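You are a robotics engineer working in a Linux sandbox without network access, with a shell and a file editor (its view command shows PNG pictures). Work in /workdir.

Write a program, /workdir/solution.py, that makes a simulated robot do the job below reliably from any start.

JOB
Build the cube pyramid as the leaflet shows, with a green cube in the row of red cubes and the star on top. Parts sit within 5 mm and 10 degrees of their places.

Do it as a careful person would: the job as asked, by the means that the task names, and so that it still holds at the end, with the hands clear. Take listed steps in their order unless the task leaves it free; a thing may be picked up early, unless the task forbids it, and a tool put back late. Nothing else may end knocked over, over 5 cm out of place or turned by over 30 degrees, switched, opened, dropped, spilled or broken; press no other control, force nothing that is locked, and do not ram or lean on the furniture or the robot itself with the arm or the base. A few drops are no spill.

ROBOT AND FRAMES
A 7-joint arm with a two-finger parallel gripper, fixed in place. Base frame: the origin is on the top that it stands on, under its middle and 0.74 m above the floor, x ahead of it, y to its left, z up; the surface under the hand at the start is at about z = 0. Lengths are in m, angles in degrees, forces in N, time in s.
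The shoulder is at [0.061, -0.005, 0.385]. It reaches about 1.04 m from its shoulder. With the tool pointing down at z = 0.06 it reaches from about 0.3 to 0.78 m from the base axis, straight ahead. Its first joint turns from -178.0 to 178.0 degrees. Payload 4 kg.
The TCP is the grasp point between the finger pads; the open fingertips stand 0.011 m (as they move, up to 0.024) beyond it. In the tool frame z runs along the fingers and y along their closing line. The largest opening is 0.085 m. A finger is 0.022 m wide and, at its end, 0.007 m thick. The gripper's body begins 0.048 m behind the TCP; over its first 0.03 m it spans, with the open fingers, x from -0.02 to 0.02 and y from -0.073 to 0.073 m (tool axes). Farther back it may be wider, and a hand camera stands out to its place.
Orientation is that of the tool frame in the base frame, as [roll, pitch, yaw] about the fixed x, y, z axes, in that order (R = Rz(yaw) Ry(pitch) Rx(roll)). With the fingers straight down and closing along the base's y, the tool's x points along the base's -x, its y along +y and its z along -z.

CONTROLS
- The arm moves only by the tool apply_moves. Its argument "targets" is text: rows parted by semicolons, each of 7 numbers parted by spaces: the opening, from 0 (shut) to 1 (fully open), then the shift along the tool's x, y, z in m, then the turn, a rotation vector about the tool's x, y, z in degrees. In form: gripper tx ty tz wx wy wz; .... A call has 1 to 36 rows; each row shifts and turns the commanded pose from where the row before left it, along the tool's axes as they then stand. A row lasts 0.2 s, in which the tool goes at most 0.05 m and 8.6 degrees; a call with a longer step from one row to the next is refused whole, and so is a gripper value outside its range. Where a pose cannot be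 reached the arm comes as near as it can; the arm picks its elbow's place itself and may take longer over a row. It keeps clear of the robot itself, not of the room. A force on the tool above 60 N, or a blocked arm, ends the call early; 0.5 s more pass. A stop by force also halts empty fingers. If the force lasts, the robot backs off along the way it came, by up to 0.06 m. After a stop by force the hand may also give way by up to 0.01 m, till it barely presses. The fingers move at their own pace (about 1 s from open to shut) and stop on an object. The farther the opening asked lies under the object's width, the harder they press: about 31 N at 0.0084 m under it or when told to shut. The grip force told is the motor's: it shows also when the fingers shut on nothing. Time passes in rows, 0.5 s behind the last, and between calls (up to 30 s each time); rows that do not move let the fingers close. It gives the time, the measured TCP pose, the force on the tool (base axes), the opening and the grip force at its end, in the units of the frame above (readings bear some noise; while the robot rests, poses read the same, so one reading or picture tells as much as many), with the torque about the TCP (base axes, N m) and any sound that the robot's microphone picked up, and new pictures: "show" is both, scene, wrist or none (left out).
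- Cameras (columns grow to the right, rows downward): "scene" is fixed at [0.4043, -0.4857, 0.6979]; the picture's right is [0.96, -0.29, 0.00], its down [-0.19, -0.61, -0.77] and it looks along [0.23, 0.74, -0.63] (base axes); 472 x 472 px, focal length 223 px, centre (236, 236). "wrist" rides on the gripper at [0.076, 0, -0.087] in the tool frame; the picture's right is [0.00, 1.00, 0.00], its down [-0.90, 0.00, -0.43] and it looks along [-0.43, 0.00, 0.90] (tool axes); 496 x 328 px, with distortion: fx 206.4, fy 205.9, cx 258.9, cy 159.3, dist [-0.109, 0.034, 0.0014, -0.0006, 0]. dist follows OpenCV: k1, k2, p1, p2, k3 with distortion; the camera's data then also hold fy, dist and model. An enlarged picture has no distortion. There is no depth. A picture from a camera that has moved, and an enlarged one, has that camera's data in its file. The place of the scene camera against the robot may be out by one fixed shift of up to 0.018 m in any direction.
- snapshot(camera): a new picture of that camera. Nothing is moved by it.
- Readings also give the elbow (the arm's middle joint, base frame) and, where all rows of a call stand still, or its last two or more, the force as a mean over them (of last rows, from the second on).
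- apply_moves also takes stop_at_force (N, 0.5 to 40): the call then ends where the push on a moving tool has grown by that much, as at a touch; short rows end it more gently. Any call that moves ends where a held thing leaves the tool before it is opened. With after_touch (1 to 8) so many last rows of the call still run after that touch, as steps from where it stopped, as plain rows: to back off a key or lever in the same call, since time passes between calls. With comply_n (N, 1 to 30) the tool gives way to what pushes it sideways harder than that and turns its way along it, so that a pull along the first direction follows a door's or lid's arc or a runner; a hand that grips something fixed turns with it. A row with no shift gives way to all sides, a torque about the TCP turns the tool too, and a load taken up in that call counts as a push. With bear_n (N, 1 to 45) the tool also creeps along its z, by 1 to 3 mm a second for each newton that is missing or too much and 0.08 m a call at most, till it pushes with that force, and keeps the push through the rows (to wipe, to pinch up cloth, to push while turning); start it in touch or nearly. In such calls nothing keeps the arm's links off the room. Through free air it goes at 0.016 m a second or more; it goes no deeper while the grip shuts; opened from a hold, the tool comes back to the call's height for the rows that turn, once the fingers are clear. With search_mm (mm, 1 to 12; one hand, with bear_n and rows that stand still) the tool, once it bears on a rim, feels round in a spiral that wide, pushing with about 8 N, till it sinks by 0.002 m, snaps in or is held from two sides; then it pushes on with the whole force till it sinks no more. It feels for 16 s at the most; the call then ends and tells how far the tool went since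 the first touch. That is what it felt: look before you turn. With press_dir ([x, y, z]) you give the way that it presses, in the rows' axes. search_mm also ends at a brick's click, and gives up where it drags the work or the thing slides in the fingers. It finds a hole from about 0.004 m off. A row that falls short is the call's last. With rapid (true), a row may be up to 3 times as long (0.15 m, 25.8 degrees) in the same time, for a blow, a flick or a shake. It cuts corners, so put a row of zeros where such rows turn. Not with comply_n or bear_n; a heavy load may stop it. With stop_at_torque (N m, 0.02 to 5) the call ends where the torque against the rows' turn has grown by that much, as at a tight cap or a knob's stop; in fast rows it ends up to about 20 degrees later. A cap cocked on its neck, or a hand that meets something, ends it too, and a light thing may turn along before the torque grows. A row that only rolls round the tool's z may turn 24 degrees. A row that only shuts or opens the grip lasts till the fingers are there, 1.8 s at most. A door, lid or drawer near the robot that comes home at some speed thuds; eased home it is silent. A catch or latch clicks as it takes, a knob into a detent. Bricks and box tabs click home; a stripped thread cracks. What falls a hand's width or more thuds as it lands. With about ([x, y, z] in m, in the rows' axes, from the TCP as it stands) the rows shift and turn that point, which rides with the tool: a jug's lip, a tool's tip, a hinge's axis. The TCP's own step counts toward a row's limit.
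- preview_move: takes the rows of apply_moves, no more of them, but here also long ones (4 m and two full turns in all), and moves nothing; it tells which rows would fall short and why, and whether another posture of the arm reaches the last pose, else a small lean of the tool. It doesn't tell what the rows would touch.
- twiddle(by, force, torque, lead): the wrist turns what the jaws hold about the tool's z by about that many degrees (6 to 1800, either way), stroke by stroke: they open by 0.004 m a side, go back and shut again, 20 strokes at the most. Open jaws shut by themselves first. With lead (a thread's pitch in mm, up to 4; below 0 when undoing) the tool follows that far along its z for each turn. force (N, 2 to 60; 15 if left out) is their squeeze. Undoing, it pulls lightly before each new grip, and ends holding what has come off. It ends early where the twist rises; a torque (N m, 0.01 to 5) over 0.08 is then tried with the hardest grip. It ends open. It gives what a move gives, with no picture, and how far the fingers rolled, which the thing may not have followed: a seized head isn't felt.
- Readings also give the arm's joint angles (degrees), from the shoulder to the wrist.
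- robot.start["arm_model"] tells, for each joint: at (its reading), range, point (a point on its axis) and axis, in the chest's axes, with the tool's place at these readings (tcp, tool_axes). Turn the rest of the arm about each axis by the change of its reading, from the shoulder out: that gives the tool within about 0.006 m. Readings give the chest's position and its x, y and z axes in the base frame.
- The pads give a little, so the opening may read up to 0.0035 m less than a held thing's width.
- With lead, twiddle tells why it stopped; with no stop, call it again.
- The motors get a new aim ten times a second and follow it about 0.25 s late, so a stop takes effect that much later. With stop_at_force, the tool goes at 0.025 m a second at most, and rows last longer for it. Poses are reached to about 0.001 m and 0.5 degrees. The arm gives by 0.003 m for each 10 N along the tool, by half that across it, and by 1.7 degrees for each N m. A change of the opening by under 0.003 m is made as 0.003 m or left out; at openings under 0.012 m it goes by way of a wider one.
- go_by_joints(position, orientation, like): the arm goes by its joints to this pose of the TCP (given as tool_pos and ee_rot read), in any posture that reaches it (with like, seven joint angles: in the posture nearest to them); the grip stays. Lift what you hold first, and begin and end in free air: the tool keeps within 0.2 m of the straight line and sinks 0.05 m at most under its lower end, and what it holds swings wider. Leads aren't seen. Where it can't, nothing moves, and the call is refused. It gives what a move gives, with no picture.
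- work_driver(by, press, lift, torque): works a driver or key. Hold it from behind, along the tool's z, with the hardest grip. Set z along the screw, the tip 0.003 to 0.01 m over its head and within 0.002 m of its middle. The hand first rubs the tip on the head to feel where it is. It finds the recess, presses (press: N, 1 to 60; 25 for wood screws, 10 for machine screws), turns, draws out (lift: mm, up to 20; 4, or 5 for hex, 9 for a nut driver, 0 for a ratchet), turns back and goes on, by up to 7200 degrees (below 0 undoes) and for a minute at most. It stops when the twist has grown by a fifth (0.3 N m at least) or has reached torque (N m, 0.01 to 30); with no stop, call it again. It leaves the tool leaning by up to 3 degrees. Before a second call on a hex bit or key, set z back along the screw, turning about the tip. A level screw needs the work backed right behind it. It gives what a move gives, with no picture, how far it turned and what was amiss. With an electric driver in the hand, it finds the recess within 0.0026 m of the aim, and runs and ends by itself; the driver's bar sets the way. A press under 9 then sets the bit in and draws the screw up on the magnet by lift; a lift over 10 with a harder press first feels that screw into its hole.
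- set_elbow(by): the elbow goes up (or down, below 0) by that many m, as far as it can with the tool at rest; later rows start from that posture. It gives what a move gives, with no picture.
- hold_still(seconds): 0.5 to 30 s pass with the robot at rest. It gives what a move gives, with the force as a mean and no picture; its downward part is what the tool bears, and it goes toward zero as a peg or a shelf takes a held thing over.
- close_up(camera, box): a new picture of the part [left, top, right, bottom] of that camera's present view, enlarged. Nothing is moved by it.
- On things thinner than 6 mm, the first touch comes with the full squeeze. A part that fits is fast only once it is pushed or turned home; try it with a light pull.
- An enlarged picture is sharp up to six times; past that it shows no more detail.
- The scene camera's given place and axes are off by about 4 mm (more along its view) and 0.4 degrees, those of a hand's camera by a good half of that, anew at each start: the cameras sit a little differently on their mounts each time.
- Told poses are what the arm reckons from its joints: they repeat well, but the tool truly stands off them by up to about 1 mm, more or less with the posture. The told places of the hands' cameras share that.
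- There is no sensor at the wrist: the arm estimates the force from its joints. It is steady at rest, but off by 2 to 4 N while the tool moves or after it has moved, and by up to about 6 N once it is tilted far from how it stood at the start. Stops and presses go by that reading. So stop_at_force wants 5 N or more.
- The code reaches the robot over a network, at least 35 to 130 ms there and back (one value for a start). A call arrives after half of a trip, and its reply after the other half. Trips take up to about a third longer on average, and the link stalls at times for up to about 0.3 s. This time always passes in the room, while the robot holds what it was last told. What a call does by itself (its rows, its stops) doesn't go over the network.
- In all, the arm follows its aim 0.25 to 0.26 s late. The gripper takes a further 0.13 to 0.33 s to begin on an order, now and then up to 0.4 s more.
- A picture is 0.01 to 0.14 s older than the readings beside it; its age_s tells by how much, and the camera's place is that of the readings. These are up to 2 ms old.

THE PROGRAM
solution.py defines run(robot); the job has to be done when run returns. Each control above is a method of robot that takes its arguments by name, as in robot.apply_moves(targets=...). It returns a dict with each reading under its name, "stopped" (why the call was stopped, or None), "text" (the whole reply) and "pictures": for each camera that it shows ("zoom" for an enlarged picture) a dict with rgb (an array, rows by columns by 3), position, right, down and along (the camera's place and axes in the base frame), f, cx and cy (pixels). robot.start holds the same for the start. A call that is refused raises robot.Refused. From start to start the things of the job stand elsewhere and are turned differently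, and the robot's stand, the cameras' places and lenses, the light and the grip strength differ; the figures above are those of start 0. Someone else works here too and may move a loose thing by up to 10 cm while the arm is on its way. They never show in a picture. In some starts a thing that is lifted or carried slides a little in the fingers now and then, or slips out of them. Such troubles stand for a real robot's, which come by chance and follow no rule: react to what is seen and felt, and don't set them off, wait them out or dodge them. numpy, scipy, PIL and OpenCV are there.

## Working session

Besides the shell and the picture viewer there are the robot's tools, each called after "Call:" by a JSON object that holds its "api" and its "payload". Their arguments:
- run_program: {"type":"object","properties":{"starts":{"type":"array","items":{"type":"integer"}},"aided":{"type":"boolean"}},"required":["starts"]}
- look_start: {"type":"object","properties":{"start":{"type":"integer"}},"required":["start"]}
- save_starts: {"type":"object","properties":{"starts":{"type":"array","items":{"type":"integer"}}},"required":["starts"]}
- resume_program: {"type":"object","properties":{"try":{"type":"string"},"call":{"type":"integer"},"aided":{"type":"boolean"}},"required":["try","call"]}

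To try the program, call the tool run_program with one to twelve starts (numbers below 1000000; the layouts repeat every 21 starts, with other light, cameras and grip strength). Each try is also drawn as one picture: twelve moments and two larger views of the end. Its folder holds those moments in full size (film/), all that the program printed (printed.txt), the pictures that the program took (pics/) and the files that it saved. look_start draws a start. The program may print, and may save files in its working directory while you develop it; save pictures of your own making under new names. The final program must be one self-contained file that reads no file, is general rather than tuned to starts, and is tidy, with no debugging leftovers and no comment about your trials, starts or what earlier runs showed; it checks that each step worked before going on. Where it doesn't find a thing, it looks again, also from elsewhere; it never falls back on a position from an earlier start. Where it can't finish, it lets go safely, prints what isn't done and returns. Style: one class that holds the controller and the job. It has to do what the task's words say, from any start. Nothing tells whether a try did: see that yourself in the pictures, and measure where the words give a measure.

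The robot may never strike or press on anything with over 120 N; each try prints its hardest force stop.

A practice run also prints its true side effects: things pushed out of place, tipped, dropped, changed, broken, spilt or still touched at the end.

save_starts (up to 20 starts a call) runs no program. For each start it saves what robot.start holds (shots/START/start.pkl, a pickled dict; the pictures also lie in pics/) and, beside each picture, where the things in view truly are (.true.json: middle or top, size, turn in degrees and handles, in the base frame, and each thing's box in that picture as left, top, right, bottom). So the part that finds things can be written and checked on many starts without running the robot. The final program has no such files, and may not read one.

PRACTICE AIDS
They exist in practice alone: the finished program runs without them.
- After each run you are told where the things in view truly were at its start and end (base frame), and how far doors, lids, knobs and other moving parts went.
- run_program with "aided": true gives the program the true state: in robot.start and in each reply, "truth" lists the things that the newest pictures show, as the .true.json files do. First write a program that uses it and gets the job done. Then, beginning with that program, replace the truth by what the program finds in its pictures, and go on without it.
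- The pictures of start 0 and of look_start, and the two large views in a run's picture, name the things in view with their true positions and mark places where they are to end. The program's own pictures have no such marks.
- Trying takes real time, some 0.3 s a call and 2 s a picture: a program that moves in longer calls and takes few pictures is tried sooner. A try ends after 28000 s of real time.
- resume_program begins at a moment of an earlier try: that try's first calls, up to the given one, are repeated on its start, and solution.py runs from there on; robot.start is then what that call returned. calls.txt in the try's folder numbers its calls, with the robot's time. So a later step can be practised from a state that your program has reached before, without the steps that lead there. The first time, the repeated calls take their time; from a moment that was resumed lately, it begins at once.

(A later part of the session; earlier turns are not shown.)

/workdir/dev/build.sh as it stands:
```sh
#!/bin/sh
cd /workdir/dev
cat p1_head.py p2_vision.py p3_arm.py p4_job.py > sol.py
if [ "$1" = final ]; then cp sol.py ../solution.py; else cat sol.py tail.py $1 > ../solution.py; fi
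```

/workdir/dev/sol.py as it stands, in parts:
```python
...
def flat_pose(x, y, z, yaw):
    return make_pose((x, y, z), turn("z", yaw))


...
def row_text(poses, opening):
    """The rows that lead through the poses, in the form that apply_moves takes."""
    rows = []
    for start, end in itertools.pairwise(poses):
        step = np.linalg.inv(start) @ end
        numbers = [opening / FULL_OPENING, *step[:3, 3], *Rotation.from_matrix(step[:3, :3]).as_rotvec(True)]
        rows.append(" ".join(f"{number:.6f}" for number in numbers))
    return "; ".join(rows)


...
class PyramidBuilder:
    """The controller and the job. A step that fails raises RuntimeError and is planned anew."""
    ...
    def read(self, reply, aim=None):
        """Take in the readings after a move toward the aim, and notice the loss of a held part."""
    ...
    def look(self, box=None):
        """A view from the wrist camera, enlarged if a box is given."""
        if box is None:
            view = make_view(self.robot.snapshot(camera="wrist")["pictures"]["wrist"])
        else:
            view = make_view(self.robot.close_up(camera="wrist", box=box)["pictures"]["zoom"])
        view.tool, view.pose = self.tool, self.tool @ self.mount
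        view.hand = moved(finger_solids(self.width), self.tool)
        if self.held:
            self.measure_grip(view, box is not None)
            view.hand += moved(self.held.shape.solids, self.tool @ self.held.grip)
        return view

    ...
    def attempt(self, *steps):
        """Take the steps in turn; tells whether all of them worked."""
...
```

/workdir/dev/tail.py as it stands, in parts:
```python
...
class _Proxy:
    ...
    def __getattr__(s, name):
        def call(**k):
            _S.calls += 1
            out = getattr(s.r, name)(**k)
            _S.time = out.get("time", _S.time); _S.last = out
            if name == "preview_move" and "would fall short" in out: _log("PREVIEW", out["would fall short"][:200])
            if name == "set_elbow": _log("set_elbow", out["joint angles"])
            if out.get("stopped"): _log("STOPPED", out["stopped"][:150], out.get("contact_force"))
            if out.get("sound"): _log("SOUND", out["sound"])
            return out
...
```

View /workdir/runs/032_start118/film.png

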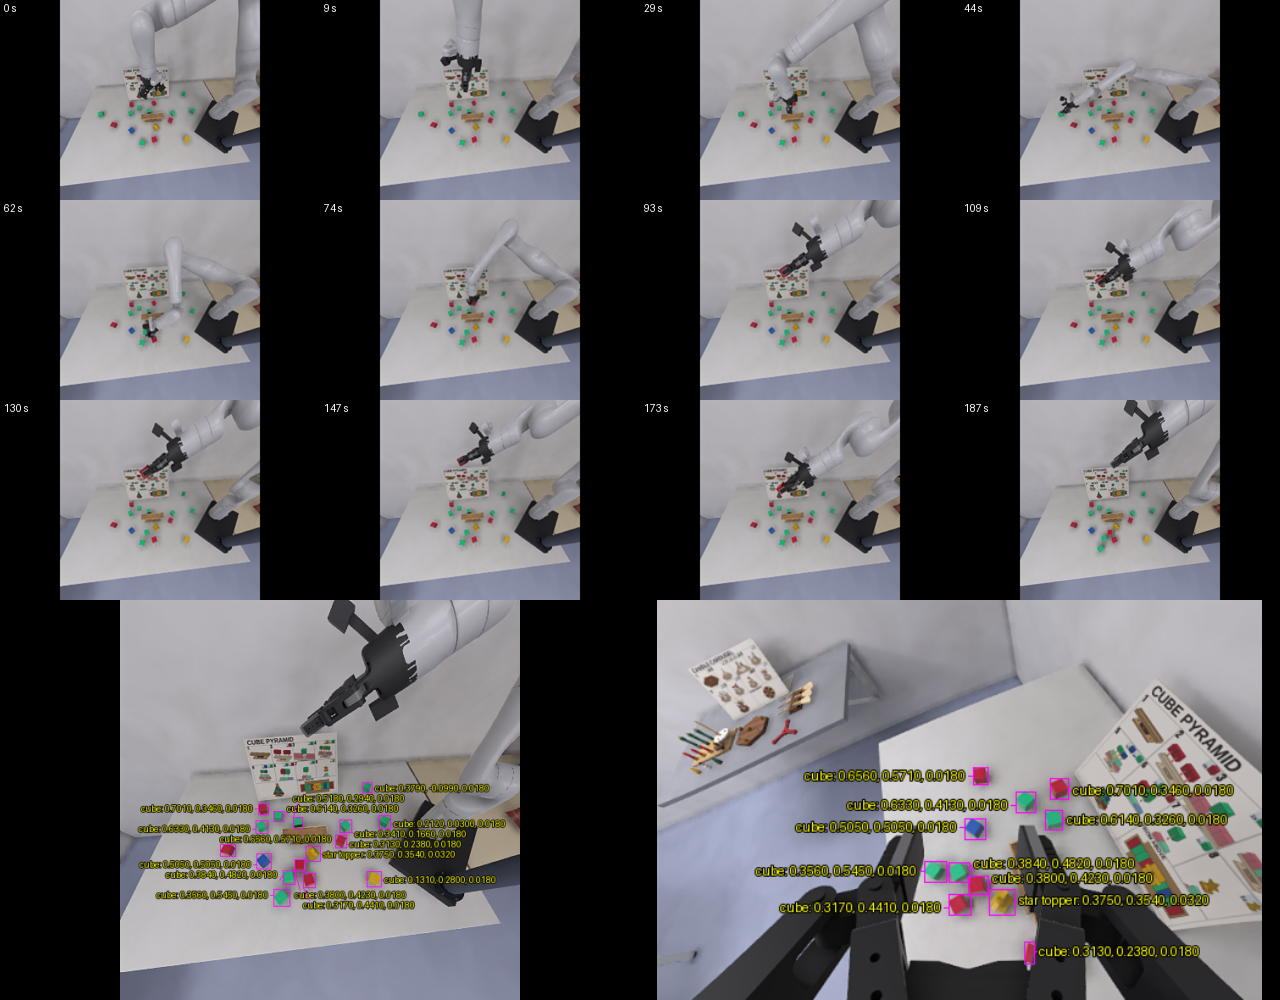

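```bash
cd /workdir && cat runs/032_start118/calls.txt | tr '\n' ';' | sed 's/apply_moves/mv/g; s/preview_move/pv/g; s/snapshot/snap/g' | cut -c1-4000; echo; ls runs/032_start118/pics | tr '\n' ' '; cat dev/tail.py; cat dev/resume.py; cat dev/mkres.py
```

```text
1 0.1 s snap;2 0.2 s snap;3 1.5 s mv;4 2.4 s pv;5 4.8 s mv;6 4.9 s snap;7 5.1 s pv;8 9.3 s mv;9 9.4 s snap;10 9.6 s pv;11 13.8 s mv;12 13.9 s snap;13 16.2 s pv;14 19.0 s mv;15 19.1 s close_up;16 22.0 s pv;17 26.3 s mv;18 26.4 s close_up;19 29.4 s pv;20 33.6 s mv;21 33.7 s close_up;22 37.5 s pv;23 42.4 s mv;24 42.5 s snap;25 43.9 s mv;26 48.3 s mv;27 50.2 s mv;28 52.1 s mv;29 52.2 s pv;30 55.9 s mv;31 56.0 s snap;32 56.3 s close_up;33 57.6 s mv;34 61.6 s mv;35 63.0 s mv;36 64.8 s mv;37 64.9 s snap;38 65.3 s pv;39 68.8 s mv;40 68.9 s snap;41 70.2 s mv;42 74.0 s mv;43 75.9 s mv;44 77.8 s mv;45 80.6 s mv;46 83.6 s go_by_joints;47 87.1 s go_by_joints;48 88.2 s mv;49 89.5 s go_by_joints;50 92.0 s mv;51 93.0 s mv;52 95.1 s go_by_joints;53 96.5 s mv;54 97.7 s go_by_joints;55 101.4 s mv;56 102.3 s mv;57 105.4 s go_by_joints;58 108.7 s go_by_joints;59 109.8 s mv;60 111.4 s go_by_joints;61 114.4 s mv;62 115.2 s mv;63 116.8 s go_by_joints;64 118.3 s mv;65 119.9 s go_by_joints;66 120.7 s mv;67 122.6 s go_by_joints;68 123.5 s mv;69 124.8 s go_by_joints;70 126.4 s mv;71 127.6 s go_by_joints;72 130.1 s mv;73 130.9 s mv;74 133.3 s go_by_joints;75 134.4 s mv;76 135.7 s go_by_joints;77 138.2 s mv;78 139.1 s mv;79 140.2 s go_by_joints;80 142.1 s mv;81 143.6 s go_by_joints;82 145.3 s mv;83 147.1 s go_by_joints;84 148.5 s mv;85 149.9 s go_by_joints;86 150.8 s mv;87 152.2 s go_by_joints;88 153.5 s mv;89 155.6 s go_by_joints;90 156.9 s mv;91 157.8 s go_by_joints;92 159.8 s mv;93 160.7 s mv;94 162.2 s go_by_joints;95 163.4 s mv;96 164.7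 s go_by_joints;97 166.9 s mv;98 167.7 s mv;99 169.1 s go_by_joints;100 170.5 s mv;101 173.3 s go_by_joints;102 174.8 s mv;103 176.4 s mv;104 177.7 s go_by_joints;105 178.3 s mv;106 180.3 s mv;107 185.2 s mv;108 186.8 s mv;

000_scene.json 000_scene.png 000_wrist.json 000_wrist.png 001_scene.json 001_scene.png 002_wrist.json 002_wrist.png 006_wrist.json 006_wrist.png 010_wrist.json 010_wrist.png 013_wrist.json 013_wrist.png 017_zoom.json 017_zoom.png 021_zoom.json 021_zoom.png 025_zoom.json 025_zoom.png 029_wrist.json 029_wrist.png 039_wrist.json 039_wrist.png 040_zoom.json 040_zoom.png 046_wrist.json 046_wrist.png 050_wrist.json 050_wrist.png 

# ---- development logging
import pickle as _pickle, time as _time
_LOG = open("log.txt", "w", buffering=1)
_S = Record(calls=0, time=0.0, states=[])
def _log(*a): print(f"[{_S.calls} {_S.time:.0f}s]", *a, file=_LOG)
def _mm(v): return (np.asarray(v) * 1e3).round(1).tolist()
def _dg(v): return np.degrees(v).round(1).tolist()
def _ps(p): return f"{_mm(p[:3,3])} yaw {_dg(yaw_of(p))} tilt {_dg(np.arccos(min(1,p[2,2])))}"
def _pn(p): return f"{COLOUR_NAMES[p.colour]}{'*' if p.shape is STAR_SHAPE else ''}@{_ps(p.pose)}"
class _Proxy:
    def __init__(s, r): s.r = r; s.start = r.start; s.Refused = r.Refused
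    def __getattr__(s, name):
        def call(**k):
            _S.calls += 1
            out = getattr(s.r, name)(**k)
            _S.time = out.get("time", _S.time); _S.last = out
            if name == "preview_move" and "would fall short" in out: _log("PREVIEW", out["would fall short"][:200])
            if name == "set_elbow": _log("set_elbow", out["joint angles"])
            if out.get("stopped"): _log("STOPPED", out["stopped"][:150], out.get("contact_force"))
            if out.get("sound"): _log("SOUND", out["sound"])
            return out
        return call
def _wrap(name, before=None, after=None):
    old = getattr(PyramidBuilder, name)
    def new(self, *a, **k):
        token = before(self, *a, **k) if before else None
        try: out = old(self, *a, **k)
        except RuntimeError as e:
            if not getattr(e, "logged", 0): _log("TROUBLE in", name, e); e.logged = 1
            raise
        if after: after(self, out, token, *a, **k)
        return out
    setattr(PyramidBuilder, name, new)
def _plain(p): return dict(colour=p.colour, star=p.shape is STAR_SHAPE, pose=p.pose, span=p.span, grip=getattr(p, "grip", None), gripped=getattr(p, "gripped", None), slid=getattr(p, "slid", False), hold=next((i for i, h in enumerate(p.shape.holds) if h is getattr(p, "hold", None)), 0))
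def _snap(self, *a):
    _S.states.append(dict(call=_S.calls + 1, mount=self.mount, doubt=self.doubt.copy(), stand=self.stand, leaflet=self.leaflet, tool=self.tool, width=self.width, parts=[_plain(p) for p in self.parts], held=self.held and _plain(self.held)))
    _pickle.dump(_S.states, open("states.pkl", "wb"))
_wrap("look", _snap)
_wrap("follow", None, lambda s, o, t, poses, **k: _log(" move", len(poses), "F" if k else "", _mm(s.tool[:3, 3]), _dg(tool_state(s.tool)[3:]), "err", _mm(s.tool[:3, 3] - poses[-1][:3, 3]), "j", np.degrees(s.joints).round().astype(int).tolist(), "e", round(_S.last["elbow"][2] * 1e3), "w", round(s.width * 1e3, 1), "f", _S.last.get("contact_force")))
_wrap("travel")
_wrap("unwind", lambda s: _log("UNWIND", _dg(s.joints)), lambda s, o, t: _log("  unwound", _dg(s.joints), _S.last.get("text", "")[:200].replace("\n", " ")))
def _cal(s): return f"mount {_mm((np.linalg.inv(_S.m0) @ s.mount)[:3, 3])} {_mm(cv2.Rodrigues((np.linalg.inv(_S.m0) @ s.mount)[:3, :3].copy())[0].ravel())} stand {_mm(s.stand[:2, 3])} {round(np.degrees(yaw_of(s.stand)), 2)}"
_wrap("fuse", None, lambda s, o, t, view, fit, spread, pose=None: pose is None and _log("  rim", round(fit.share, 2), fit.count, _cal(s)))
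_wrap("calibrate", None, lambda s, o, t, h: _log("CAL", _cal(s), "leaflet", _ps(s.leaflet)))
def _obs(s, o, old, view):
    for p, pose in old:
        if not any(p is q for q in s.parts): _log("  GONE", _pn(p))
        elif distance(p.pose, pose) > 0.004: _log("  MOVED", _pn(p), _mm(distance(p.pose, pose)))
    new = [p for p in s.parts if not any(p is q for q, _ in old)]
    if len(new) > 8: _log("  NEW", len(new))
    else:
        for p in new: _log("  NEW", _pn(p))
_wrap("observe", lambda s, v: [(p, p.pose) for p in s.parts], _obs)
_best_fit = best_fit
def best_fit(*a):
    _S.fit = _best_fit(*a); return _S.fit
def _gr(s, o, old, view, big):
    d = s.held.grip[:3, 3]
    _log("  grip", _mm(d), "change", _mm(d - old[:3, 3]), np.degrees(cv2.Rodrigues(s.held.grip[:3, :3] @ old[:3, :3].T)[0].ravel()).round(1), "share", round(_S.fit.share, 2), _S.fit.count, "free", _mm((np.linalg.inv(s.tool) @ _S.fit.pose)[:3, 3]), _dg(angle_between(s.tool @ s.held.grip, _S.fit.pose)), "SLID" if s.held.slid else "")
_wrap("measure_grip", lambda s, v, big: s.held.grip, _gr)
_wrap("pick", lambda s, p, slot: _log("PICK", _pn(p), "for", slot and slot.name))
_wrap("place", lambda s, slot, seat: _log("PLACE", slot.name))
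_wrap("set_down", lambda s: _log("SET DOWN"))
_wrap("free_up", lambda s, slot: _log("FREE UP", slot.name))
_wrap("shove", lambda s, l: _log("SHOVE", _mm(l[0][:3, 3]), _mm(l[-1][:3, 3]), _dg(tool_state(l[0])[3:])))
_wrap("review", lambda s: _log("REVIEW", [_mm(s.in_stand(x.part.pose[:3, 3])[:2]) for x in s.slots if x.part and not s.is_covered(x.part)]), lambda s, o, t: _log("  reviewed", [_mm(s.in_stand(x.part.pose[:3, 3])[:2]) for x in s.slots if x.part and not s.is_covered(x.part)]))
_wrap("search", lambda s: s.missing() and _log("SEARCH missing", s.missing()))
def _low(s, o, t, pose, rise):
    q = np.linalg.inv(pose) @ s.tool @ s.held.grip
    _log("  lower", "ok" if o else "JAM", "to", _mm(rise), "at", _mm((s.tool @ s.held.grip)[:3, 3] - pose[:3, 3]), "in stand", _mm(s.in_stand((s.tool @ s.held.grip)[:3, 3])), "f", _S.last.get("contact_force"), _S.last.get("ft_torque"))
_wrap("lower", None, _low)
def _lg(s, o, p, *a):
    q = np.linalg.inv(s.stand) @ p.pose
    _log("  RELEASED", "seen" if any(p is x for x in s.parts) else "NOT SEEN", _mm(q[:3, 3]), _dg(wrap(yaw_of(q), np.pi / 2)), "tilt", _dg(np.arccos(min(1, q[2, 2]))), "span", round(p.span, 2), "filled", sum(bool(x.part) for x in s.slots))
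_wrap("let_go", lambda s, *a: s.held, _lg)
def run(robot):
    b = PyramidBuilder(_Proxy(robot))
    t = _time.time(); _S.m0 = b.mount
    try: b.run()
    finally:
        _log("END real", round(_time.time() - t), "cpu", round(_time.process_time()))
        if b.stand is not None:
            _log("STAND", *b.stand[:2, 3], yaw_of(b.stand), _cal(b))
            for p in b.parts: _log(" final", _pn(p))
_wrap("take_posture", None, lambda s, o, t, j: _log("  hop", _dg(j), "->", _dg(s.joints), _mm(s.tool[:3, 3])))


_ST = {'call': 360, 'mount': ('A', [[-0.0011926963812671687, -0.9006107022432446, -0.43462505735435064, 0.07599046566915352], [0.9999991633577481, -0.001291798287136467, -6.738686685642125e-05, -0.0034672122939817347], [-0.0005007585711553198, -0.43462477410073636, 0.9006114894774202, -0.08709630675490365], [0.0, 0.0, 0.0, 1.0]]), 'doubt': ('A', [[2.709461369604413e-08, 1.4206996046147293e-09, -1.1792194712596634e-09, -1.7801498115350062e-09, -1.9390148937576058e-07, 1.251890440958247e-07, -3.0126409893036187e-09, 8.013063297724867e-09, 0.0, 0.0, 0.0, -2.033445664096772e-07], [1.4206996046392058e-09, 1.653776208933631e-07, 3.1827227888230897e-08, 5.520550735559461e-07, -5.0757243643113314e-09, 2.209540340325319e-08, -9.822732377888893e-08, -2.08917128198217e-09, 0.0, 0.0, 0.0, -1.1474362685552344e-07], [-1.1792194712528096e-09, 3.1827227888227614e-08, 2.0828704624000228e-08, 7.72265843273872e-08, 1.1673961832061355e-08, -1.0766617355656824e-09, -2.7810659522314185e-08, 1.9244268747277517e-10, 0.0, 0.0, 0.0, -1.0319260716619238e-08], [-1.7801498115031889e-09, 5.52055073555927e-07, 7.722658432737606e-08, 2.3790257500128944e-06, 3.8906573312779395e-08, 6.848735953544018e-08, -2.5096194500876116e-07, -1.0930870392076396e-08, 0.0, 0.0, 0.0, -4.474946847119497e-07], [-1.9390148937580944e-07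, -5.075724364318589e-09, 1.1673961832073766e-08, 3.890657331263001e-08, 1.5038493290283902e-06, -7.796323046408756e-07, 1.83236741265838e-08, -7.667632236738005e-08, 0.0, 0.0, 0.0, 1.3903414749058208e-06], [1.2518904409580938e-07, 2.2095403403279586e-08, -1.0766617355521251e-09, 6.848735953554746e-08, -7.79632304640902e-07, 2.4428116499049814e-06, -3.561628893630374e-08, 3.21301894977595e-08, 0.0, 0.0, 0.0, -2.6770087030573677e-06], [-3.0126409893020164e-09, -9.82273237788803e-08, -2.7810659522313034e-08, -2.509619450087581e-07, 1.8323674126602535e-08, -3.561628893633219e-08, 1.8526269086891376e-07, -2.2666658929310857e-10, 0.0, 0.0, 0.0, 8.654097145651784e-08], [8.01306329773796e-09, -2.089171281985085e-09, 1.9244268746790073e-10, -1.093087039200969e-08, -7.667632236742527e-08, 3.213018949771755e-08, -2.2666658925342518e-10, 3.258138718546073e-08, 0.0, 0.0, 0.0, -1.1424533829509799e-07], [0.0, 0.0, 0.0, 0.0, 0.0, 0.0, 0.0, 0.0, 0.0, 0.0, 0.0, 0.0], [0.0, 0.0, 0.0, 0.0, 0.0, 0.0, 0.0, 0.0, 0.0, 0.0, 0.0, 0.0], [0.0, 0.0, 0.0, 0.0, 0.0, 0.0, 0.0, 0.0, 0.0, 0.0, 0.0, 0.0], [-2.0334456640957914e-07, -1.1474362685562511e-07, -1.0319260716643905e-08, -4.4749468471220176e-07, 1.3903414749060707e-06, -2.677008703057291e-06, 8.654097145661676e-08, -1.1424533829525883e-07, 0.0, 0.0, 0.0, 6.301808627332172e-06]]), 'stand': ('A', [[0.9999998717027662, 0.0005065515286324, 0.0, 0.410174412058388], [-0.0005065515286324003, 0.9999998717027665, 0.0, 0.25007806261660276], [0.0, 0.0, 1.0, 0.0], [0.0, 0.0, 0.0, 1.0]]), 'leaflet': ('A', [[0.9970369644205967, 0.07692393372001731, 0.0, 0.494288242454831], [-0.07692393372001731, 0.9970369644205967, 0.0, 0.4622467232222684], [0.0, 0.0, 1.0, 0.0], [0.0, 0.0, 0.0, 1.0]]), 'tool': ('A', [[-0.14299591271128673, 0.9892186873185306, -0.03159996214664092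, 0.4101], [0.9683664253416605, 0.14643588998403537, 0.20204701530979768, 0.1894], [0.20449605184179032, -0.0017084450200585827, -0.978865897861772, 0.3598], [0.0, 0.0, 0.0, 1.0]]), 'width': 0.0, 'parts': [{'colour': 1, 'star': False, 'pose': ('A', [[0.999961356833019, -0.008791179708536122, 0.0, 0.3355125253001341], [0.00879117970853612, 0.9999613568330189, 0.0, 0.2498088889407846], [0.0, 0.0, 1.0, 0.05399999999999999], [0.0, 0.0, 0.0, 1.0]]), 'span': 0.19345941800059088, 'grip': ('A', [[0.9999978182425819, -0.00042353721154812085, -0.0020455137024086726, 0.0006986464602021236], [-0.00042465847499617543, -0.9999997598152418, -0.0005477541764269017, -0.00014599476655663413], [-0.0020452812168309607, 0.0005486216260896136, -0.9999977579170142, 0.01435892192394872], [0.0, 0.0, 0.0, 1.0]]), 'gripped': ('A', [[1.0, 0.0, 0.0, 0.0004482256426909803], [-2.7123156008042367e-17, -1.0, 0.0, 0.0], [0.0, 0.0, -1.0, 0.014500000000000002], [0.0, 0.0, 0.0, 1.0]]), 'slid': False, 'hold': 0}, {'colour': 1, 'star': False, 'pose': ('A', [[0.9999181199691534, -0.012796615074065099, 0.0, 0.37094261761591063], [0.012796615074065099, 0.9999181199691533, 0.0, 0.24958173687455684], [0.0, 0.0, 1.0, 0.05399999999999999], [0.0, 0.0, 0.0, 1.0]]), 'span': 0.19508146815976937, 'grip': ('A', [[0.999997612398226, -5.182662063167998e-05, -0.0021846079393465826, -5.532505512995112e-05], [-5.330673670506908e-05, -0.999999769098098, -0.0006774674477725562, -0.00013655699776798924], [-0.002184572324068049, 0.0006775822845703015, -0.9999973842595833, 0.016113212540967044], [0.0, 0.0, 0.0, 1.0]]), 'gripped': ('A', [[1.0, 0.0, 0.0, -0.000446599075028864], [4.54118184766904e-17, -1.0, 0.0, 0.0], [0.0, 0.0, -1.0, 0.0161], [0.0, 0.0, 0.0, 1.0]]), 'slid': False, 'hold': 0}, {'colour': 1, 'star': False, 'pose': ('A',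 [[0.9999849733587474, 0.005482066827863917, 0.0, 0.48490947900222925], [-0.005482066827863916, 0.9999849733587474, 0.0, 0.2497963355421043], [0.0, 0.0, 1.0, 0.05399999999999999], [0.0, 0.0, 0.0, 1.0]]), 'span': 0.19745323020050973, 'grip': ('A', [[0.9999979414890836, -0.0003268334660279996, -0.0020025477476109904, -7.815140733286041e-05], [-0.00032738078377274305, -0.9999999091494083, -0.0002729890068869714, -0.00014764872966266385], [-0.002002458343735035, 0.0002736440405872659, -0.9999979576376747, 0.014579742368324669], [0.0, 0.0, 0.0, 1.0]]), 'gripped': ('A', [[1.0000000000000002, 0.0, 0.0, 0.00014561761537068563], [1.5550695066841934e-17, -1.0, 0.0, 0.0], [0.0, 0.0, -1.0, 0.014500000000000002], [0.0, 0.0, 0.0, 1.0]]), 'slid': False, 'hold': 0}, {'colour': 1, 'star': False, 'pose': ('A', [[0.9999995930790592, -0.0009021317620781834, 0.0, 0.4478285095416375], [0.0009021317620781835, 0.9999995930790592, 0.0, 0.24968501201433632], [0.0, 0.0, 1.0, 0.05399999999999999], [0.0, 0.0, 0.0, 1.0]]), 'span': 0.1976959935544201, 'grip': ('A', [[0.9999993165485098, -0.001163653467669912, 0.00011319505296386977, -0.00029153033013024077], [-0.0011636833795022814, -0.9999992879283763, 0.00026454438672196567, -0.00020002045178707517], [0.00011288713436790251, -0.0002646759291204951, -0.9999999586015729, 0.015030245722818442], [0.0, 0.0, 0.0, 1.0]]), 'gripped': ('A', [[1.0, 0.0, 0.0, -0.000646709124467959], [2.3008214618082784e-17, -1.0, 0.0, 0.0], [0.0, 0.0, -1.0, 0.014800000000000004], [0.0, 0.0, 0.0, 1.0]]), 'slid': False, 'hold': 0}, {'colour': 2, 'star': False, 'pose': ('A', [[0.9999957467618636, -0.0029165833063282123, 0.0, 0.4094765314002343], [0.0029165833063282123, 0.9999957467618636, 0.0, 0.25010648491999665], [0.0, 0.0, 1.0, 0.05399999999999999], [0.0, 0.0, 0.0, 1.0]]), 'span':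 0.20812836396639323, 'grip': ('A', [[0.9999995100185598, 0.00032518931721590977, 0.0009349944108463513, 0.001778089962401086], [0.00032524542636596434, -0.9999999453161718, -5.985871978167402e-05, 2.8415523231017925e-05], [0.0009349748943010645, 6.016279310778881e-05, -0.9999995611010966, 0.01383985193215781], [0.0, 0.0, 0.0, 1.0]]), 'gripped': ('A', [[1.0, 0.0, 0.0, 0.0007242073279344341], [-1.2227219550546412e-18, -1.0, 0.0, 0.0], [0.0, 0.0, -1.0, 0.0144], [0.0, 0.0, 0.0, 1.0]]), 'slid': False, 'hold': 0}, {'colour': 2, 'star': False, 'pose': ('A', [[0.9996956653877596, 0.024669345449863187, 0.0, 0.3549848139856299], [-0.024669345449863187, 0.9996956653877596, 0.0, 0.2503884865860619], [0.0, 0.0, 1.0, 0.09], [0.0, 0.0, 0.0, 1.0]]), 'span': 0.20936227952085665, 'grip': ('A', [[0.9999979099825799, 0.0005464477369300786, -0.0019701333311047302, 0.0007297425228759424], [0.0005455026650204629, -0.9999997359150055, -0.0004802049161325202, 1.601483818058913e-06], [-0.0019703952177117707, 0.0004791291995132921, -0.9999979439868347, 0.015087123189629237], [0.0, 0.0, 0.0, 1.0]]), 'gripped': ('A', [[1.0, -1.620189357425563e-33, 0.0, 0.0005123590265211642], [1.4600932623270645e-17, -0.9999999999999999, 0.0, 0.0], [0.0, 0.0, -1.0000000000000002, 0.014900000000000004], [0.0, 0.0, 0.0, 1.0]]), 'slid': False, 'hold': 0}, {'colour': 4, 'star': False, 'pose': ('A', [[0.999975766337583, 0.006961805625218775, 0.0, 0.39155818848925444], [-0.006961805625218775, 0.9999757663375831, 0.0, 0.24961302192453402], [0.0, 0.0, 1.0, 0.09], [0.0, 0.0, 0.0, 1.0]]), 'span': 0.19906608305198206, 'grip': ('A', [[0.9661893050995366, 8.135146568089391e-05, 0.2578337062783171, 7.048819341470836e-05], [0.0001746752462126645, -0.9999999272676448, -0.00033904758324312153, -0.00011099775370082554], [0.2578336599434465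, 0.000372621314975426, -0.9661892490364004, 0.015695603703669], [0.0, 0.0, 0.0, 1.0]]), 'gripped': ('A', [[0.9659258262890682, 2.6759739714256275e-51, 0.2588190451025208, 0.0002477564263225762], [1.4562900966064436e-17, -1.0, -9.073221016560818e-18, 0.0], [0.2588190451025208, 0.0, -0.9659258262890684, 0.01580258407658605], [0.0, 0.0, 0.0, 1.0]]), 'slid': False, 'hold': 0}, {'colour': 2, 'star': False, 'pose': ('A', [[0.9999850065558997, 0.00547600797999611, 0.0, 0.4285995960045958], [-0.005476007979996109, 0.9999850065558998, 0.0, 0.25022671768820137], [0.0, 0.0, 1.0, 0.09], [0.0, 0.0, 0.0, 1.0]]), 'span': 0.1965700603130581, 'grip': ('A', [[0.9999976986319432, -0.0004052560915502207, -0.002106774387025516, -0.0006011486742247274], [-0.0004066995998126685, -0.9999996828280856, -0.0006847913290636134, -0.00014996068132311358], [-0.0021064962029583084, 0.0006856465774068146, -0.9999975462782486, 0.014618877649242606], [0.0, 0.0, 0.0, 1.0]]), 'gripped': ('A', [[1.0, -3.978163501145417e-33, 0.0, -0.0008307642790516545], [-3.13387867479044e-16, -1.0000000000000002, 0.0, 0.0], [0.0, 0.0, -1.0, 0.014700000000000001], [0.0, 0.0, 0.0, 1.0]]), 'slid': False, 'hold': 0}, {'colour': 2, 'star': False, 'pose': ('A', [[0.9999579986846249, -0.009165198668859124, 0.0, 0.4662945953333233], [0.009165198668859124, 0.9999579986846249, 0.0, 0.25033161472872245], [0.0, 0.0, 1.0, 0.09], [0.0, 0.0, 0.0, 1.0]]), 'span': 0.19409077337389677, 'grip': ('A', [[0.9999976563535452, -0.0006180554674662773, -0.002074920445626654, 0.0006076307885217735], [-0.0006189384405061407, -0.9999997181746665, -0.0004249303401600355, -0.000198720367343308], [-0.0020746572303414795, 0.00042621359229834226, -0.9999977570671597, 0.014862076785221112], [0.0, 0.0, 0.0, 1.0]]), 'gripped': ('A', [[0.9999999999999999, -3.029039723762137e-33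, 0.0, 0.0006452667892081765], [9.656053001076384e-17, -0.9999999999999999, 0.0, 0.0], [0.0, 0.0, -1.0, 0.0149], [0.0, 0.0, 0.0, 1.0]]), 'slid': False, 'hold': 0}, {'colour': 2, 'star': False, 'pose': ('A', [[0.99997421605635, -0.00718103213251854, 0.0, 0.37334465127907174], [0.00718103213251854, 0.99997421605635, 0.0, 0.25050862930930695], [0.0, 0.0, 1.0, 0.126], [0.0, 0.0, 0.0, 1.0]]), 'span': 0.19476860608461039, 'grip': ('A', [[0.999999143531268, -0.00017723354826432243, 0.0012967362877436646, 9.777019735807135e-05], [-0.00017763259983277302, -0.9999999369062561, 0.0003076266298264506, -5.713511877392108e-06], [0.0012966816841685751, -0.0003078567089919434, -0.9999991119200339, 0.014691964077216374], [0.0, 0.0, 0.0, 1.0]]), 'gripped': ('A', [[1.0, 0.0, 0.0, 0.00015056092752196992], [-5.127119651476107e-17, -1.0, 0.0, 0.0], [0.0, 0.0, -1.0, 0.015300000000000005], [0.0, 0.0, 0.0, 1.0]]), 'slid': False, 'hold': 0}, {'colour': 2, 'star': False, 'pose': ('A', [[0.9999999943756985, -0.00010605943073054702, 0.0, 0.4113737701765396], [0.0001060594307305467, 0.9999999943756985, 0.0, 0.2501410827088307], [0.0, 0.0, 1.0, 0.126], [0.0, 0.0, 0.0, 1.0]]), 'span': 0.19653338133060275, 'grip': ('A', [[0.9999984429568542, -8.630539618298363e-05, -0.0017625649621600369, -0.0001768891123038463], [-8.68438369368616e-05, -0.9999999495905861, -0.00030541279136298753, -4.382327335616942e-05], [-0.0017625385145382136, 0.00030556538372625416, -0.9999984000426109, 0.01440526013584073], [0.0, 0.0, 0.0, 1.0]]), 'gripped': ('A', [[1.0, 0.0, 0.0, 0.0003724491486135073], [1.5378088433171685e-16, -1.0, 0.0, 0.0], [0.0, 0.0, -1.0000000000000002, 0.013800000000000007], [0.0, 0.0, 0.0, 1.0]]), 'slid': False, 'hold': 0}, {'colour': 3, 'star': False, 'pose': ('A', [[0.9999932525249962, -0.003673541136225983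, 0.0, 0.44856721652993237], [0.003673541136225983, 0.999993252524996, 0.0, 0.25071862472925355], [0.0, 0.0, 1.0, 0.126], [0.0, 0.0, 0.0, 1.0]]), 'span': 0.19758560226117083, 'grip': ('A', [[0.9960625447126099, 0.001901565971907595, -0.08863290059280797, 4.415689094405817e-05], [0.0018863190141091366, -0.9999981881861177, -0.0002557832265338399, 0.00024732155245210663], [-0.08863322639516796, 8.758616585224246e-05, -0.9960643269927133, 0.014812592170284133], [0.0, 0.0, 0.0, 1.0]]), 'gripped': ('A', [[0.9961946980917455, 6.288075926883496e-50, -0.08715574274765818, -0.0001882740063928745], [3.964972774992101e-17, -1.0, -8.598577215629263e-18, 0.0], [-0.08715574274765817, 0.0, -0.9961946980917455, 0.014873005436837526], [0.0, 0.0, 0.0, 1.0]]), 'slid': False, 'hold': 0}, {'colour': 1, 'star': False, 'pose': ('A', [[0.9999962106400505, -0.0027529448849584245, 0.0, 0.39199169654439775], [0.0027529448849584253, 0.9999962106400505, 0.0, 0.25021508480866383], [0.0, 0.0, 1.0, 0.162], [0.0, 0.0, 0.0, 1.0]]), 'span': 0.19430714622452852, 'grip': ('A', [[0.9999995738354325, 0.00025423162240349804, 0.0008875219635702787, -0.0002951994932722801], [0.00025374176895271415, -0.9999998154539573, 0.0005520028677251415, 4.515557226919542e-05], [0.0008876621363662556, -0.0005517774310880414, -0.9999994537986499, 0.01478442718793821], [0.0, 0.0, 0.0, 1.0]]), 'gripped': ('A', [[1.0, 0.0, 0.0, -0.00018653191331441388], [-1.1806013597121534e-18, -1.0, 0.0, 0.0], [0.0, 0.0, -1.0, 0.014599999999999998], [0.0, 0.0, 0.0, 1.0]]), 'slid': False, 'hold': 0}, {'colour': 2, 'star': False, 'pose': ('A', [[0.999994145083711, 0.003421958254862587, 0.0, 0.4295573434800538], [-0.0034219582548625873, 0.9999941450837109, 0.0, 0.2502572421479479], [0.0, 0.0, 1.0, 0.162], [0.0, 0.0, 0.0, 1.0]]), 'span': 0.19879804339704438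, 'grip': ('A', [[0.9999992116382428, 0.0004933394736993578, -0.0011547030167690306, -0.0014943232147152652], [0.000492895028142386, -0.9999998043557142, -0.0003851532481185816, 6.695294389499895e-05], [-0.0011548928021586973, 0.00038458379710256134, -0.9999992591586847, 0.015528485722824309], [0.0, 0.0, 0.0, 1.0]]), 'gripped': ('A', [[1.0, 0.0, 0.0, -0.00020182720538741705], [-5.953225767123401e-18, -1.0, 0.0, 0.0], [0.0, 0.0, -1.0, 0.014700000000000001], [0.0, 0.0, 0.0, 1.0]]), 'slid': False, 'hold': 0}, {'colour': 2, 'star': False, 'pose': ('A', [[0.9999884152901204, 0.004813448405610363, 0.0, 0.4106602917054656], [-0.004813448405610363, 0.9999884152901205, 0.0, 0.25092626904342885], [0.0, 0.0, 1.0, 0.19799999999999998], [0.0, 0.0, 0.0, 1.0]]), 'span': 0.19531852945582825, 'grip': ('A', [[0.9999982223545321, -0.00010265190617664425, -0.0018827507433496226, -8.654479582392849e-05], [-0.00010437273555933748, -0.99999957692639, -0.0009139219732117057, -8.43037388256751e-05], [-0.001882656130974823, 0.0009141168564279108, -0.9999978099957346, 0.01594396433413911], [0.0, 0.0, 0.0, 1.0]]), 'gripped': ('A', [[0.9999999999999998, 0.0, 0.0, 8.99346216869934e-05], [1.3232415686794856e-16, -1.0, 0.0, 0.0], [0.0, 0.0, -1.0, 0.015700000000000002], [0.0, 0.0, 0.0, 1.0]]), 'slid': False, 'hold': 0}], 'held': None, 'spots': [('A', [0.15961413849012873, 0.34974361258335135, 0.0]), ('A', [0.18465448221019298, 0.324784021513363, 0.0]), ('A', [0.18461410588515503, 0.3497839889083893, 0.0]), ('A', [0.20965444960521926, 0.32482439783840095, 0.0]), ('A', [0.2096140732801813, 0.34982436523342725, 0.0]), ('A', [0.38501760829574483, 0.10010732555843, 0.0]), ('A', [0.3849772319707069, 0.1251072929534563, 0.0]), ('A', [0.41009832834084703, 0.05014776709341537, 0.0]), ('A', [0.4100579520158091, 0.07514773448844167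, 0.0]), ('A', [0.41001757569077113, 0.10014770188346794, 0.0]), ('A', [0.4099771993657332, 0.12514766927849424, 0.0]), ('A', [0.43509829573587333, 0.05018814341845332, 0.0]), ('A', [0.4350579194108354, 0.07518811081347962, 0.0]), ('A', [0.43501754308579743, 0.10018807820850592, 0.0]), ('A', [0.4349771667607595, 0.1251880456035322, 0.0]), ('A', [0.46009826313089963, 0.05022851974349127, 0.0]), ('A', [0.4600578868058617, 0.07522848713851757, 0.0]), ('A', [0.46001751048082373, 0.10022845453354387, 0.0]), ('A', [0.4599771341557858, 0.12522842192857014, 0.0]), ('A', [0.485057854200888, 0.07526886346355552, 0.0]), ('A', [0.48501747787585003, 0.10026883085858182, 0.0]), ('A', [0.4849771015508121, 0.1252687982536081, 0.0]), ('A', [0.5100578215959143, 0.07530923978859347, 0.0]), ('A', [0.5100174452708763, 0.10030920718361977, 0.0]), ('A', [0.5099770689458384, 0.12530917457864604, 0.0]), ('A', [0.5350577889909406, 0.07534961611363142, 0.0]), ('A', [0.5350174126659026, 0.10034958350865772, 0.0]), ('A', [0.5349770363408647, 0.125349550903684, 0.0]), ('A', [0.5600173800609289, 0.10038995983369567, 0.0]), ('A', [0.559977003735891, 0.12538992722872194, 0.0]), ('A', [0.5850173474559552, 0.10043033615873362, 0.0]), ('A', [0.5849769711309172, 0.12543030355375992, 0.0]), ('A', [0.6100173148509815, 0.10047071248377157, 0.0]), ('A', [0.6099769385259435, 0.12547067987879787, 0.0]), ('A', [0.6099365622009055, 0.15047064727382414, 0.0]), ('A', [0.6098961858758676, 0.17547061466885044, 0.0]), ('A', [0.6098558095508296, 0.20047058206387675, 0.0]), ('A', [0.6098154332257917, 0.22547054945890302, 0.0]), ('A', [0.6097750569007537, 0.2504705168539293, 0.0]), ('A', [0.6097346805757158, 0.2754704842489556, 0.0]), ('A', [0.6096943042506778, 0.3004704516439819, 0.0]), ('A', [0.6096539279256399, 0.3254704190390082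, 0.0]), ('A', [0.6349769059209698, 0.12551105620383582, 0.0]), ('A', [0.6349365295959318, 0.1505110235988621, 0.0]), ('A', [0.6348961532708939, 0.1755109909938884, 0.0]), ('A', [0.6348557769458559, 0.2005109583889147, 0.0]), ('A', [0.634815400620818, 0.22551092578394097, 0.0]), ('A', [0.63477502429578, 0.25051089317896724, 0.0]), ('A', [0.6347346479707421, 0.27551086057399354, 0.0]), ('A', [0.6346942716457041, 0.30051082796901984, 0.0]), ('A', [0.6599768733159961, 0.12555143252887377, 0.0]), ('A', [0.6599364969909581, 0.15055139992390004, 0.0]), ('A', [0.6598961206659202, 0.17555136731892634, 0.0]), ('A', [0.6598557443408822, 0.20055133471395264, 0.0]), ('A', [0.6598153680158443, 0.22555130210897895, 0.0]), ('A', [0.6849364643859844, 0.15059177624893802, 0.0]), ('A', [0.6848960880609465, 0.1755917436439643, 0.0])]}
def _un(x):
    if isinstance(x, tuple): return np.array(x[1])
    if isinstance(x, dict): return {k: _un(v) for k, v in x.items()}
    if isinstance(x, list): return [_un(v) for v in x]
    return x
_init = PyramidBuilder.__init__
def _resume(self, robot):
    _init(self, robot); st = _un(_ST)
    def part(d):
        sh = STAR_SHAPE if d["star"] else CUBE_SHAPE
        return Record(colour=d["colour"], shape=sh, pose=d["pose"], span=d["span"], grip=d["grip"], gripped=d["gripped"], slid=d["slid"], hold=sh.holds[d["hold"]])
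    for k in ("mount", "doubt", "stand", "leaflet", "spots"): setattr(self, k, st[k])
    self.parts = [part(d) for d in st["parts"]]; self.held = st["held"] and part(st["held"])
    self.opening = 0.0 if self.held else min(self.width, FULL_OPENING); self.match_slots(); self.shaken = True
PyramidBuilder.__init__ = _resume
"""mkres.py RUN CALL [extra]: dev build that resumes from the state before that look"""
import sys,base64,os
from rp import *
run,call=sys.argv[1],int(sys.argv[2])
S=states(run); st=next(s for s in S if s['call']==call)
b=load(run,[s for s in S if len(s['parts'])>=15][0]['call']); b.choose_spots()
def plain(x):
    if isinstance(x,np.ndarray): return ('A',x.tolist())
    if isinstance(x,dict): return {k:plain(v) for k,v in x.items()}
    if isinstance(x,list): return [plain(v) for v in x]
    if isinstance(x,np.generic): return x.item()
    return x
st=dict(st,spots=[np.array(s) for s in b.spots])
open('resume.py','w').write(f'''

_ST = {plain(st)!r}
def _un(x):
    if isinstance(x, tuple): return np.array(x[1])
    if isinstance(x, dict): return {{k: _un(v) for k, v in x.items()}}
    if isinstance(x, list): return [_un(v) for v in x]
    return x
_init = PyramidBuilder.__init__
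def _resume(self, robot):
    _init(self, robot); st = _un(_ST)
    def part(d):
        sh = STAR_SHAPE if d["star"] else CUBE_SHAPE
        return Record(colour=d["colour"], shape=sh, pose=d["pose"], span=d["span"], grip=d["grip"], gripped=d["gripped"], slid=d["slid"], hold=sh.holds[d["hold"]])
    for k in ("mount", "doubt", "stand", "leaflet", "spots"): setattr(self, k, st[k])
    self.parts = [part(d) for d in st["parts"]]; self.held = st["held"] and part(st["held"])
    self.opening = 0.0 if self.held else min(self.width, FULL_OPENING); self.match_slots(); self.review_due = True
PyramidBuilder.__init__ = _resume
''')
os.system('./build.sh "resume.py '+' '.join(sys.argv[3:])+'"')
```

```bash
cd /workdir && cat dev/probe.py dev/probe2.py; cat > solution.py <<'E'
def run(robot):
    s = robot.start
    for k in ("time", "tool_pos", "ee_rot", "joint angles", "elbow", "contact_force", "stopped", "text"):
        print(k, s.get(k))
    print(s.get("arm_model"))
E
```

```text
def run(robot):
    global grasp_choices
    b=PyramidBuilder(_Proxy(robot)); _S.m0=b.mount
    b.survey()
    old=grasp_choices
    cubes=sorted([p for p in b.parts if p.shape is CUBE_SHAPE],key=lambda p:-min(distance(p.pose,q.pose) for q in without(b.parts,p))+(abs(np.linalg.norm(p.pose[:2,3])-.5)>.2))
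    for part,(skew,back,lean) in zip(cubes,[(8,.015,0),(16,.015,0),(24,.015,0),(32,.015,0),(40,.015,0),(24,.024,0),(24,.024,30),(-32,.024,30),(16,.024,55)]):
        def choices(part,plain):
            if plain: yield from old(part,plain); return
            for pose in sorted(alike_poses(part.shape,part.pose),key=lambda p:abs(wrap(yaw_of(p)-bearing_of(p[:3,3])))):
                tool=tool_pose(pose[:3,3]+0.006*abs(np.sin(np.radians(lean)))*UP,yaw_of(pose)+np.radians(skew),np.radians(lean))
                tool=shifted(tool,-back*tool[:3,2])
                if abs(wrist_roll(tool))<MOST_ROLL and link_poses(tool):
                    yield Record(tool=tool,part_pose=pose,hold=part.shape.holds[0],opening=.036+.03*abs(np.radians(skew))+.01)
        grasp_choices=choices
        so=b.set_opening
        def sop(o):
            so(o)
            if o==0: print('skew',skew,back,lean,'width',b.width,b.force)
        b.set_opening=sop
        ok=b.attempt(lambda:b.pick(part,None))
        b.set_opening=so
        if b.held:
            g=b.held.grip.copy(); b.look(HELD_BOX)
            print('  held',b.width,_mm(b.held.grip[:3,3]-g[:3,3]),_dg(angle_between(g,b.held.grip)),round(_S.fit.share,2))
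            b.attempt(b.set_down)


def run(robot):
    b=PyramidBuilder(_Proxy(robot)); _S.m0=b.mount
    b.survey()
    rng=np.random.default_rng(int(robot.start['tool_pos'][0]*1e4))
    bear=bearing_of(b.stand[:3,3]); done=0
    while done<7:
        q=np.radians(rng.uniform([-60,-5,-100,25,-170,-112,-170],[60,85,100,140,170,-20,170])); q[0]+=bear
        T=tool_at(robot.start,q); r=np.linalg.norm(T[:2,3]-SHOULDER[:2])
        if not(0.34<T[2,3]<0.42 and T[2,2]<-0.5 and abs(T[2,1])<0.1 and 0.33<r<0.7 and abs(wrap(bearing_of(T[:3,3])-bear))<0.3): continue
        line=[b.joints,np.r_[bear,PLAIN_POSTURE],np.array([bear,0,0,2.1,q[4],0,q[6]]),q]
        if not all(separation(b.hand(),tool_at(robot.start,j),b.room(b.parts))>0.03 for j in postures_along(line,.1)): continue
        done+=1
        _log("TEST",_dg(q))
        for j in postures_along(line,1.2): b.take_posture(j)
        _log("AT",_dg(b.joints)); t=_S.time
        ok=b.attempt(lambda:b.travel(tool_pose(carry(b.stand,0.2*UP),bear)))
        _log("RESULT",ok,_dg(b.joints),round(_S.time-t))
```

Call:
{"api": "resume_program", "payload": {"try": "032_start118", "call": 44}}

```text
start 118: the program ran to its end; ended at 78 s after 0 calls; force stops 0; side effects: ct red is still touched; picture: runs/033_start118/film.png
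truly, at the start (base frame, m): cube middle [0.656, 0.571, 0.018], turned 28.0 degrees; cube middle [0.701, 0.346, 0.018], turned -41.0 degrees; cube middle [0.212, 0.03, 0.018], turned -174.0 degrees; cube middle [0.544, 0.197, 0.018], turned 77.0 degrees; cube middle [0.32, 0.44, 0.018], turned -31.0 degrees; cube middle [0.374, 0.512, 0.018], turned 123.0 degrees; cube middle [0.131, 0.28, 0.018], turned -80.0 degrees; cube middle [0.614, 0.326, 0.018], turned -51.0 degrees; cube middle [0.341, 0.166, 0.018], turned -14.0 degrees; cube middle [0.379, -0.099, 0.018], turned 15.0 degrees; cube middle [0.518, 0.294, 0.018], turned -127.0 degrees; cube middle [0.505, 0.505, 0.018], turned 175.0 degrees; cube middle [0.313, 0.238, 0.018], turned -166.0 degrees; cube middle [0.833, 0.589, 0.018], turned -26.0 degrees; cube middle [0.633, 0.413, 0.018], turned 72.0 degrees; star topper middle [0.374, 0.36, 0.032], turned 168.0 degrees
truly, at the end (base frame, m): cube middle [0.656, 0.571, 0.018], turned 28.0 degrees; cube middle [0.701, 0.346, 0.018], turned -41.0 degrees; cube middle [0.212, 0.03, 0.018], turned -174.0 degrees; cube middle [0.544, 0.197, 0.096], turned 77.0 degrees; cube middle [0.32, 0.44, 0.018], turned -31.0 degrees; cube middle [0.374, 0.512, 0.018], turned 123.0 degrees; cube middle [0.131, 0.28, 0.018], turned -80.0 degrees; cube middle [0.614, 0.326, 0.018], turned -51.0 degrees; cube middle [0.341, 0.166, 0.018], turned -14.0 degrees; cube middle [0.379, -0.099, 0.018], turned 15.0 degrees; cube middle [0.518, 0.294, 0.018], turned -127.0 degrees; cube middle [0.505, 0.505, 0.018], turned 175.0 degrees; cube middle [0.313, 0.238, 0.018], turned -166.0 degrees; cube middle [0.401, 0.438, 0.018], turned -39.0 degrees; cube middle [0.633, 0.413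, 0.018], turned 72.0 degrees; star topper middle [0.374, 0.36, 0.032], turned 168.0 degrees
time 77.8
tool_pos [0.543, 0.1968, 0.1109]
ee_rot [-179.9, 0.0, -12.6]
joint angles [-5.3, 61.7, -51.0, 89.5, -125.0, -56.6, 104.3]
elbow [0.4258, -0.042, 0.5889]
contact_force [0.2, 0.3, -3.3]
stopped None
text time: 77.8
tool_pos: [0.543, 0.1968, 0.1109]
ee_rot: [-179.9, 0.0, -12.6]
contact_force: [0.2, 0.3, -3.3]
mean force: [0.4, -0.09, -2.99]
ft_torque: [0.01, 0.05, 0.0]
gripper_width: 0.036
gripper_force: 25.8
joint angles: [-5.3, 61.7, -51.0, 89.5, -125.0, -56.6, 104.3]
elbow: [0.4258, -0.042, 0.5889]
joints allow a turn about the tool's z of: [310.0, -80.0]
chest position: [-0.0, -0.0001, 0.3847]
chest axes: [[1.0, 0.0, 0.0], [0.0, 1.0, 0.0], [0.0, 0.0, 1.0]]
{'at': [22.12, 31.32, -20.2, 84.64, 11.34, 66.01, 135.75], 'range': [[-175.0, 175.0], [-126.0, 126.0], [-175.0, 175.0], [2.0, 145.0], [-175.0, 175.0], [-117.0, 117.0], [-175.0, 175.0]], 'point': [[0.06, 0.0, -0.1283], [0.062, -0.005, 0.0], [0.1657, 0.0303, 0.1798], [0.2631, 0.0763, 0.3606], [0.3956, 0.214, 0.2772], [0.4649, 0.2816, 0.2342], [0.4649, 0.2818, 0.0667]], 'axis': [[0.0, 0.0, 1.0], [-0.3765, 0.9264, 0.0], [-0.4816, -0.1957, -0.8543], [-0.6266, 0.7584, 0.1795], [-0.6551, -0.6373, 0.4059], [-0.6974, 0.7167, -0.0002], [-0.0007, -0.0004, 1.0]], 'slides': [False, False, False, False, False, False, False], 'tcp': [0.4649, 0.2818, -0.0753], 'tool_axes': [[-1.0, 0.0005, -0.0007], [0.0005, 1.0, 0.0004], [0.0007, 0.0004, -1.0]]}
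```

```bash
cd /workdir/dev && cat > probe3.py <<'E'


class _P2:
    def __init__(s, r): s.r = r; s.start = r.start; s.Refused = r.Refused
    def __getattr__(s, name):
        def call(**k):
            try: out = getattr(s.r, name)(**k)
            except s.r.Refused as e:
                print("REFUSED", name, np.round(k.get("like", 0)), np.round(k.get("position", 0), 3), str(e)[:200]); raise
            if name != "preview_move":
                print(name, np.round(k.get("like", 0)), "->", out.get("joint angles"), out.get("tool_pos"), out.get("elbow"), out.get("contact_force"), out.get("stopped"))
            return out
        return call
def run(robot):
    b = PyramidBuilder.__new__(PyramidBuilder)
    b.robot = _P2(robot); b.held = None; b.parts = []; b.leaflet = None; b.opening = 0.0
    b.stand = flat_pose(0.453, 0.312, 0, np.radians(225))
    b.read(robot.start)
    b.attempt(b.unwind)
    b.attempt(b.unwind)
    b.attempt(b.withdraw)
E
./build.sh probe3.py
```

```text
(no output)
```

Call:
{"api": "resume_program", "payload": {"try": "032_start118", "call": 44}}

```text
start 118: the program crashed; ended at 81 s after 1 calls; force stops 0; side effects: ct red is still touched; picture: runs/034_start118/film.png
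truly, at the start (base frame, m): cube middle [0.656, 0.571, 0.018], turned 28.0 degrees; cube middle [0.701, 0.346, 0.018], turned -41.0 degrees; cube middle [0.212, 0.03, 0.018], turned -174.0 degrees; cube middle [0.544, 0.197, 0.018], turned 77.0 degrees; cube middle [0.32, 0.44, 0.018], turned -31.0 degrees; cube middle [0.374, 0.512, 0.018], turned 123.0 degrees; cube middle [0.131, 0.28, 0.018], turned -80.0 degrees; cube middle [0.614, 0.326, 0.018], turned -51.0 degrees; cube middle [0.341, 0.166, 0.018], turned -14.0 degrees; cube middle [0.379, -0.099, 0.018], turned 15.0 degrees; cube middle [0.518, 0.294, 0.018], turned -127.0 degrees; cube middle [0.505, 0.505, 0.018], turned 175.0 degrees; cube middle [0.313, 0.238, 0.018], turned -166.0 degrees; cube middle [0.833, 0.589, 0.018], turned -26.0 degrees; cube middle [0.633, 0.413, 0.018], turned 72.0 degrees; star topper middle [0.374, 0.36, 0.032], turned 168.0 degrees
truly, at the end (base frame, m): cube middle [0.656, 0.571, 0.018], turned 28.0 degrees; cube middle [0.701, 0.346, 0.018], turned -41.0 degrees; cube middle [0.212, 0.03, 0.018], turned -174.0 degrees; cube middle [0.543, 0.196, 0.365], turned 77.0 degrees; cube middle [0.32, 0.44, 0.018], turned -31.0 degrees; cube middle [0.374, 0.512, 0.018], turned 123.0 degrees; cube middle [0.131, 0.28, 0.018], turned -80.0 degrees; cube middle [0.614, 0.326, 0.018], turned -51.0 degrees; cube middle [0.341, 0.166, 0.018], turned -14.0 degrees; cube middle [0.379, -0.099, 0.018], turned 15.0 degrees; cube middle [0.518, 0.294, 0.018], turned -127.0 degrees; cube middle [0.505, 0.505, 0.018], turned 175.0 degrees; cube middle [0.313, 0.238, 0.018], turned -166.0 degrees; cube middle [0.401, 0.438, 0.018], turned -39.0 degrees; cube middle [0.633, 0.413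, 0.018], turned 72.0 degrees; star topper middle [0.374, 0.36, 0.032], turned 168.0 degrees
apply_moves 0 -> [-7.6, 43.5, -63.9, 69.2, -141.9, -88.4, 118.0] [0.5427, 0.196, 0.3806] [0.3419, -0.047, 0.6942] [0.8, -2.5, -3.0] None
Traceback (most recent call last):
  File "solution.py", line 1761, in run
    b.attempt(b.unwind)
    ~~~~~~~~~^^^^^^^^^^
  File "solution.py", line 1617, in attempt
    step()
    ~~~~^^
  File "solution.py", line 1684, in new
    try: out = old(self, *a, **k)
               ~~~^^^^^^^^^^^^^^^
  File "solution.py", line 988, in unwind
    self.follow(steps_between(self.aim, shifted(self.aim, max(0.0, 0.38 - self.aim[2, 3]) * UP), 0.025, 1))
    ~~~~~~~~~~~^^^^^^^^^^^^^^^^^^^^^^^^^^^^^^^^^^^^^^^^^^^^^^^^^^^^^^^^^^^^^^^^^^^^^^^^^^^^^^^^^^^^^^^^^^^^
  File "solution.py", line 1688, in new
    if after: after(self, out, token, *a, **k)
              ~~~~~^^^^^^^^^^^^^^^^^^^^^^^^^^^
  File "solution.py", line 1696, in <lambda>
    _wrap("follow", None, lambda s, o, t, poses, **k: _log(" move", len(poses), "F" if k else "", _mm(s.tool[:3, 3]), _dg(tool_state(s.tool)[3:]), "err", _mm(s.tool[:3, 3] - poses[-1][:3, 3]), "j", np.degrees(s.joints).round().astype(int).tolist(), "e", round(_S.last["elbow"][2] * 1e3), "w", round(s.width * 1e3, 1), "f", _S.last.get("contact_force")))
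                                                                                                                                                                                                                                                                    ^^^^^^^
AttributeError: 'types.SimpleNamespace' object has no attribute 'last'
```

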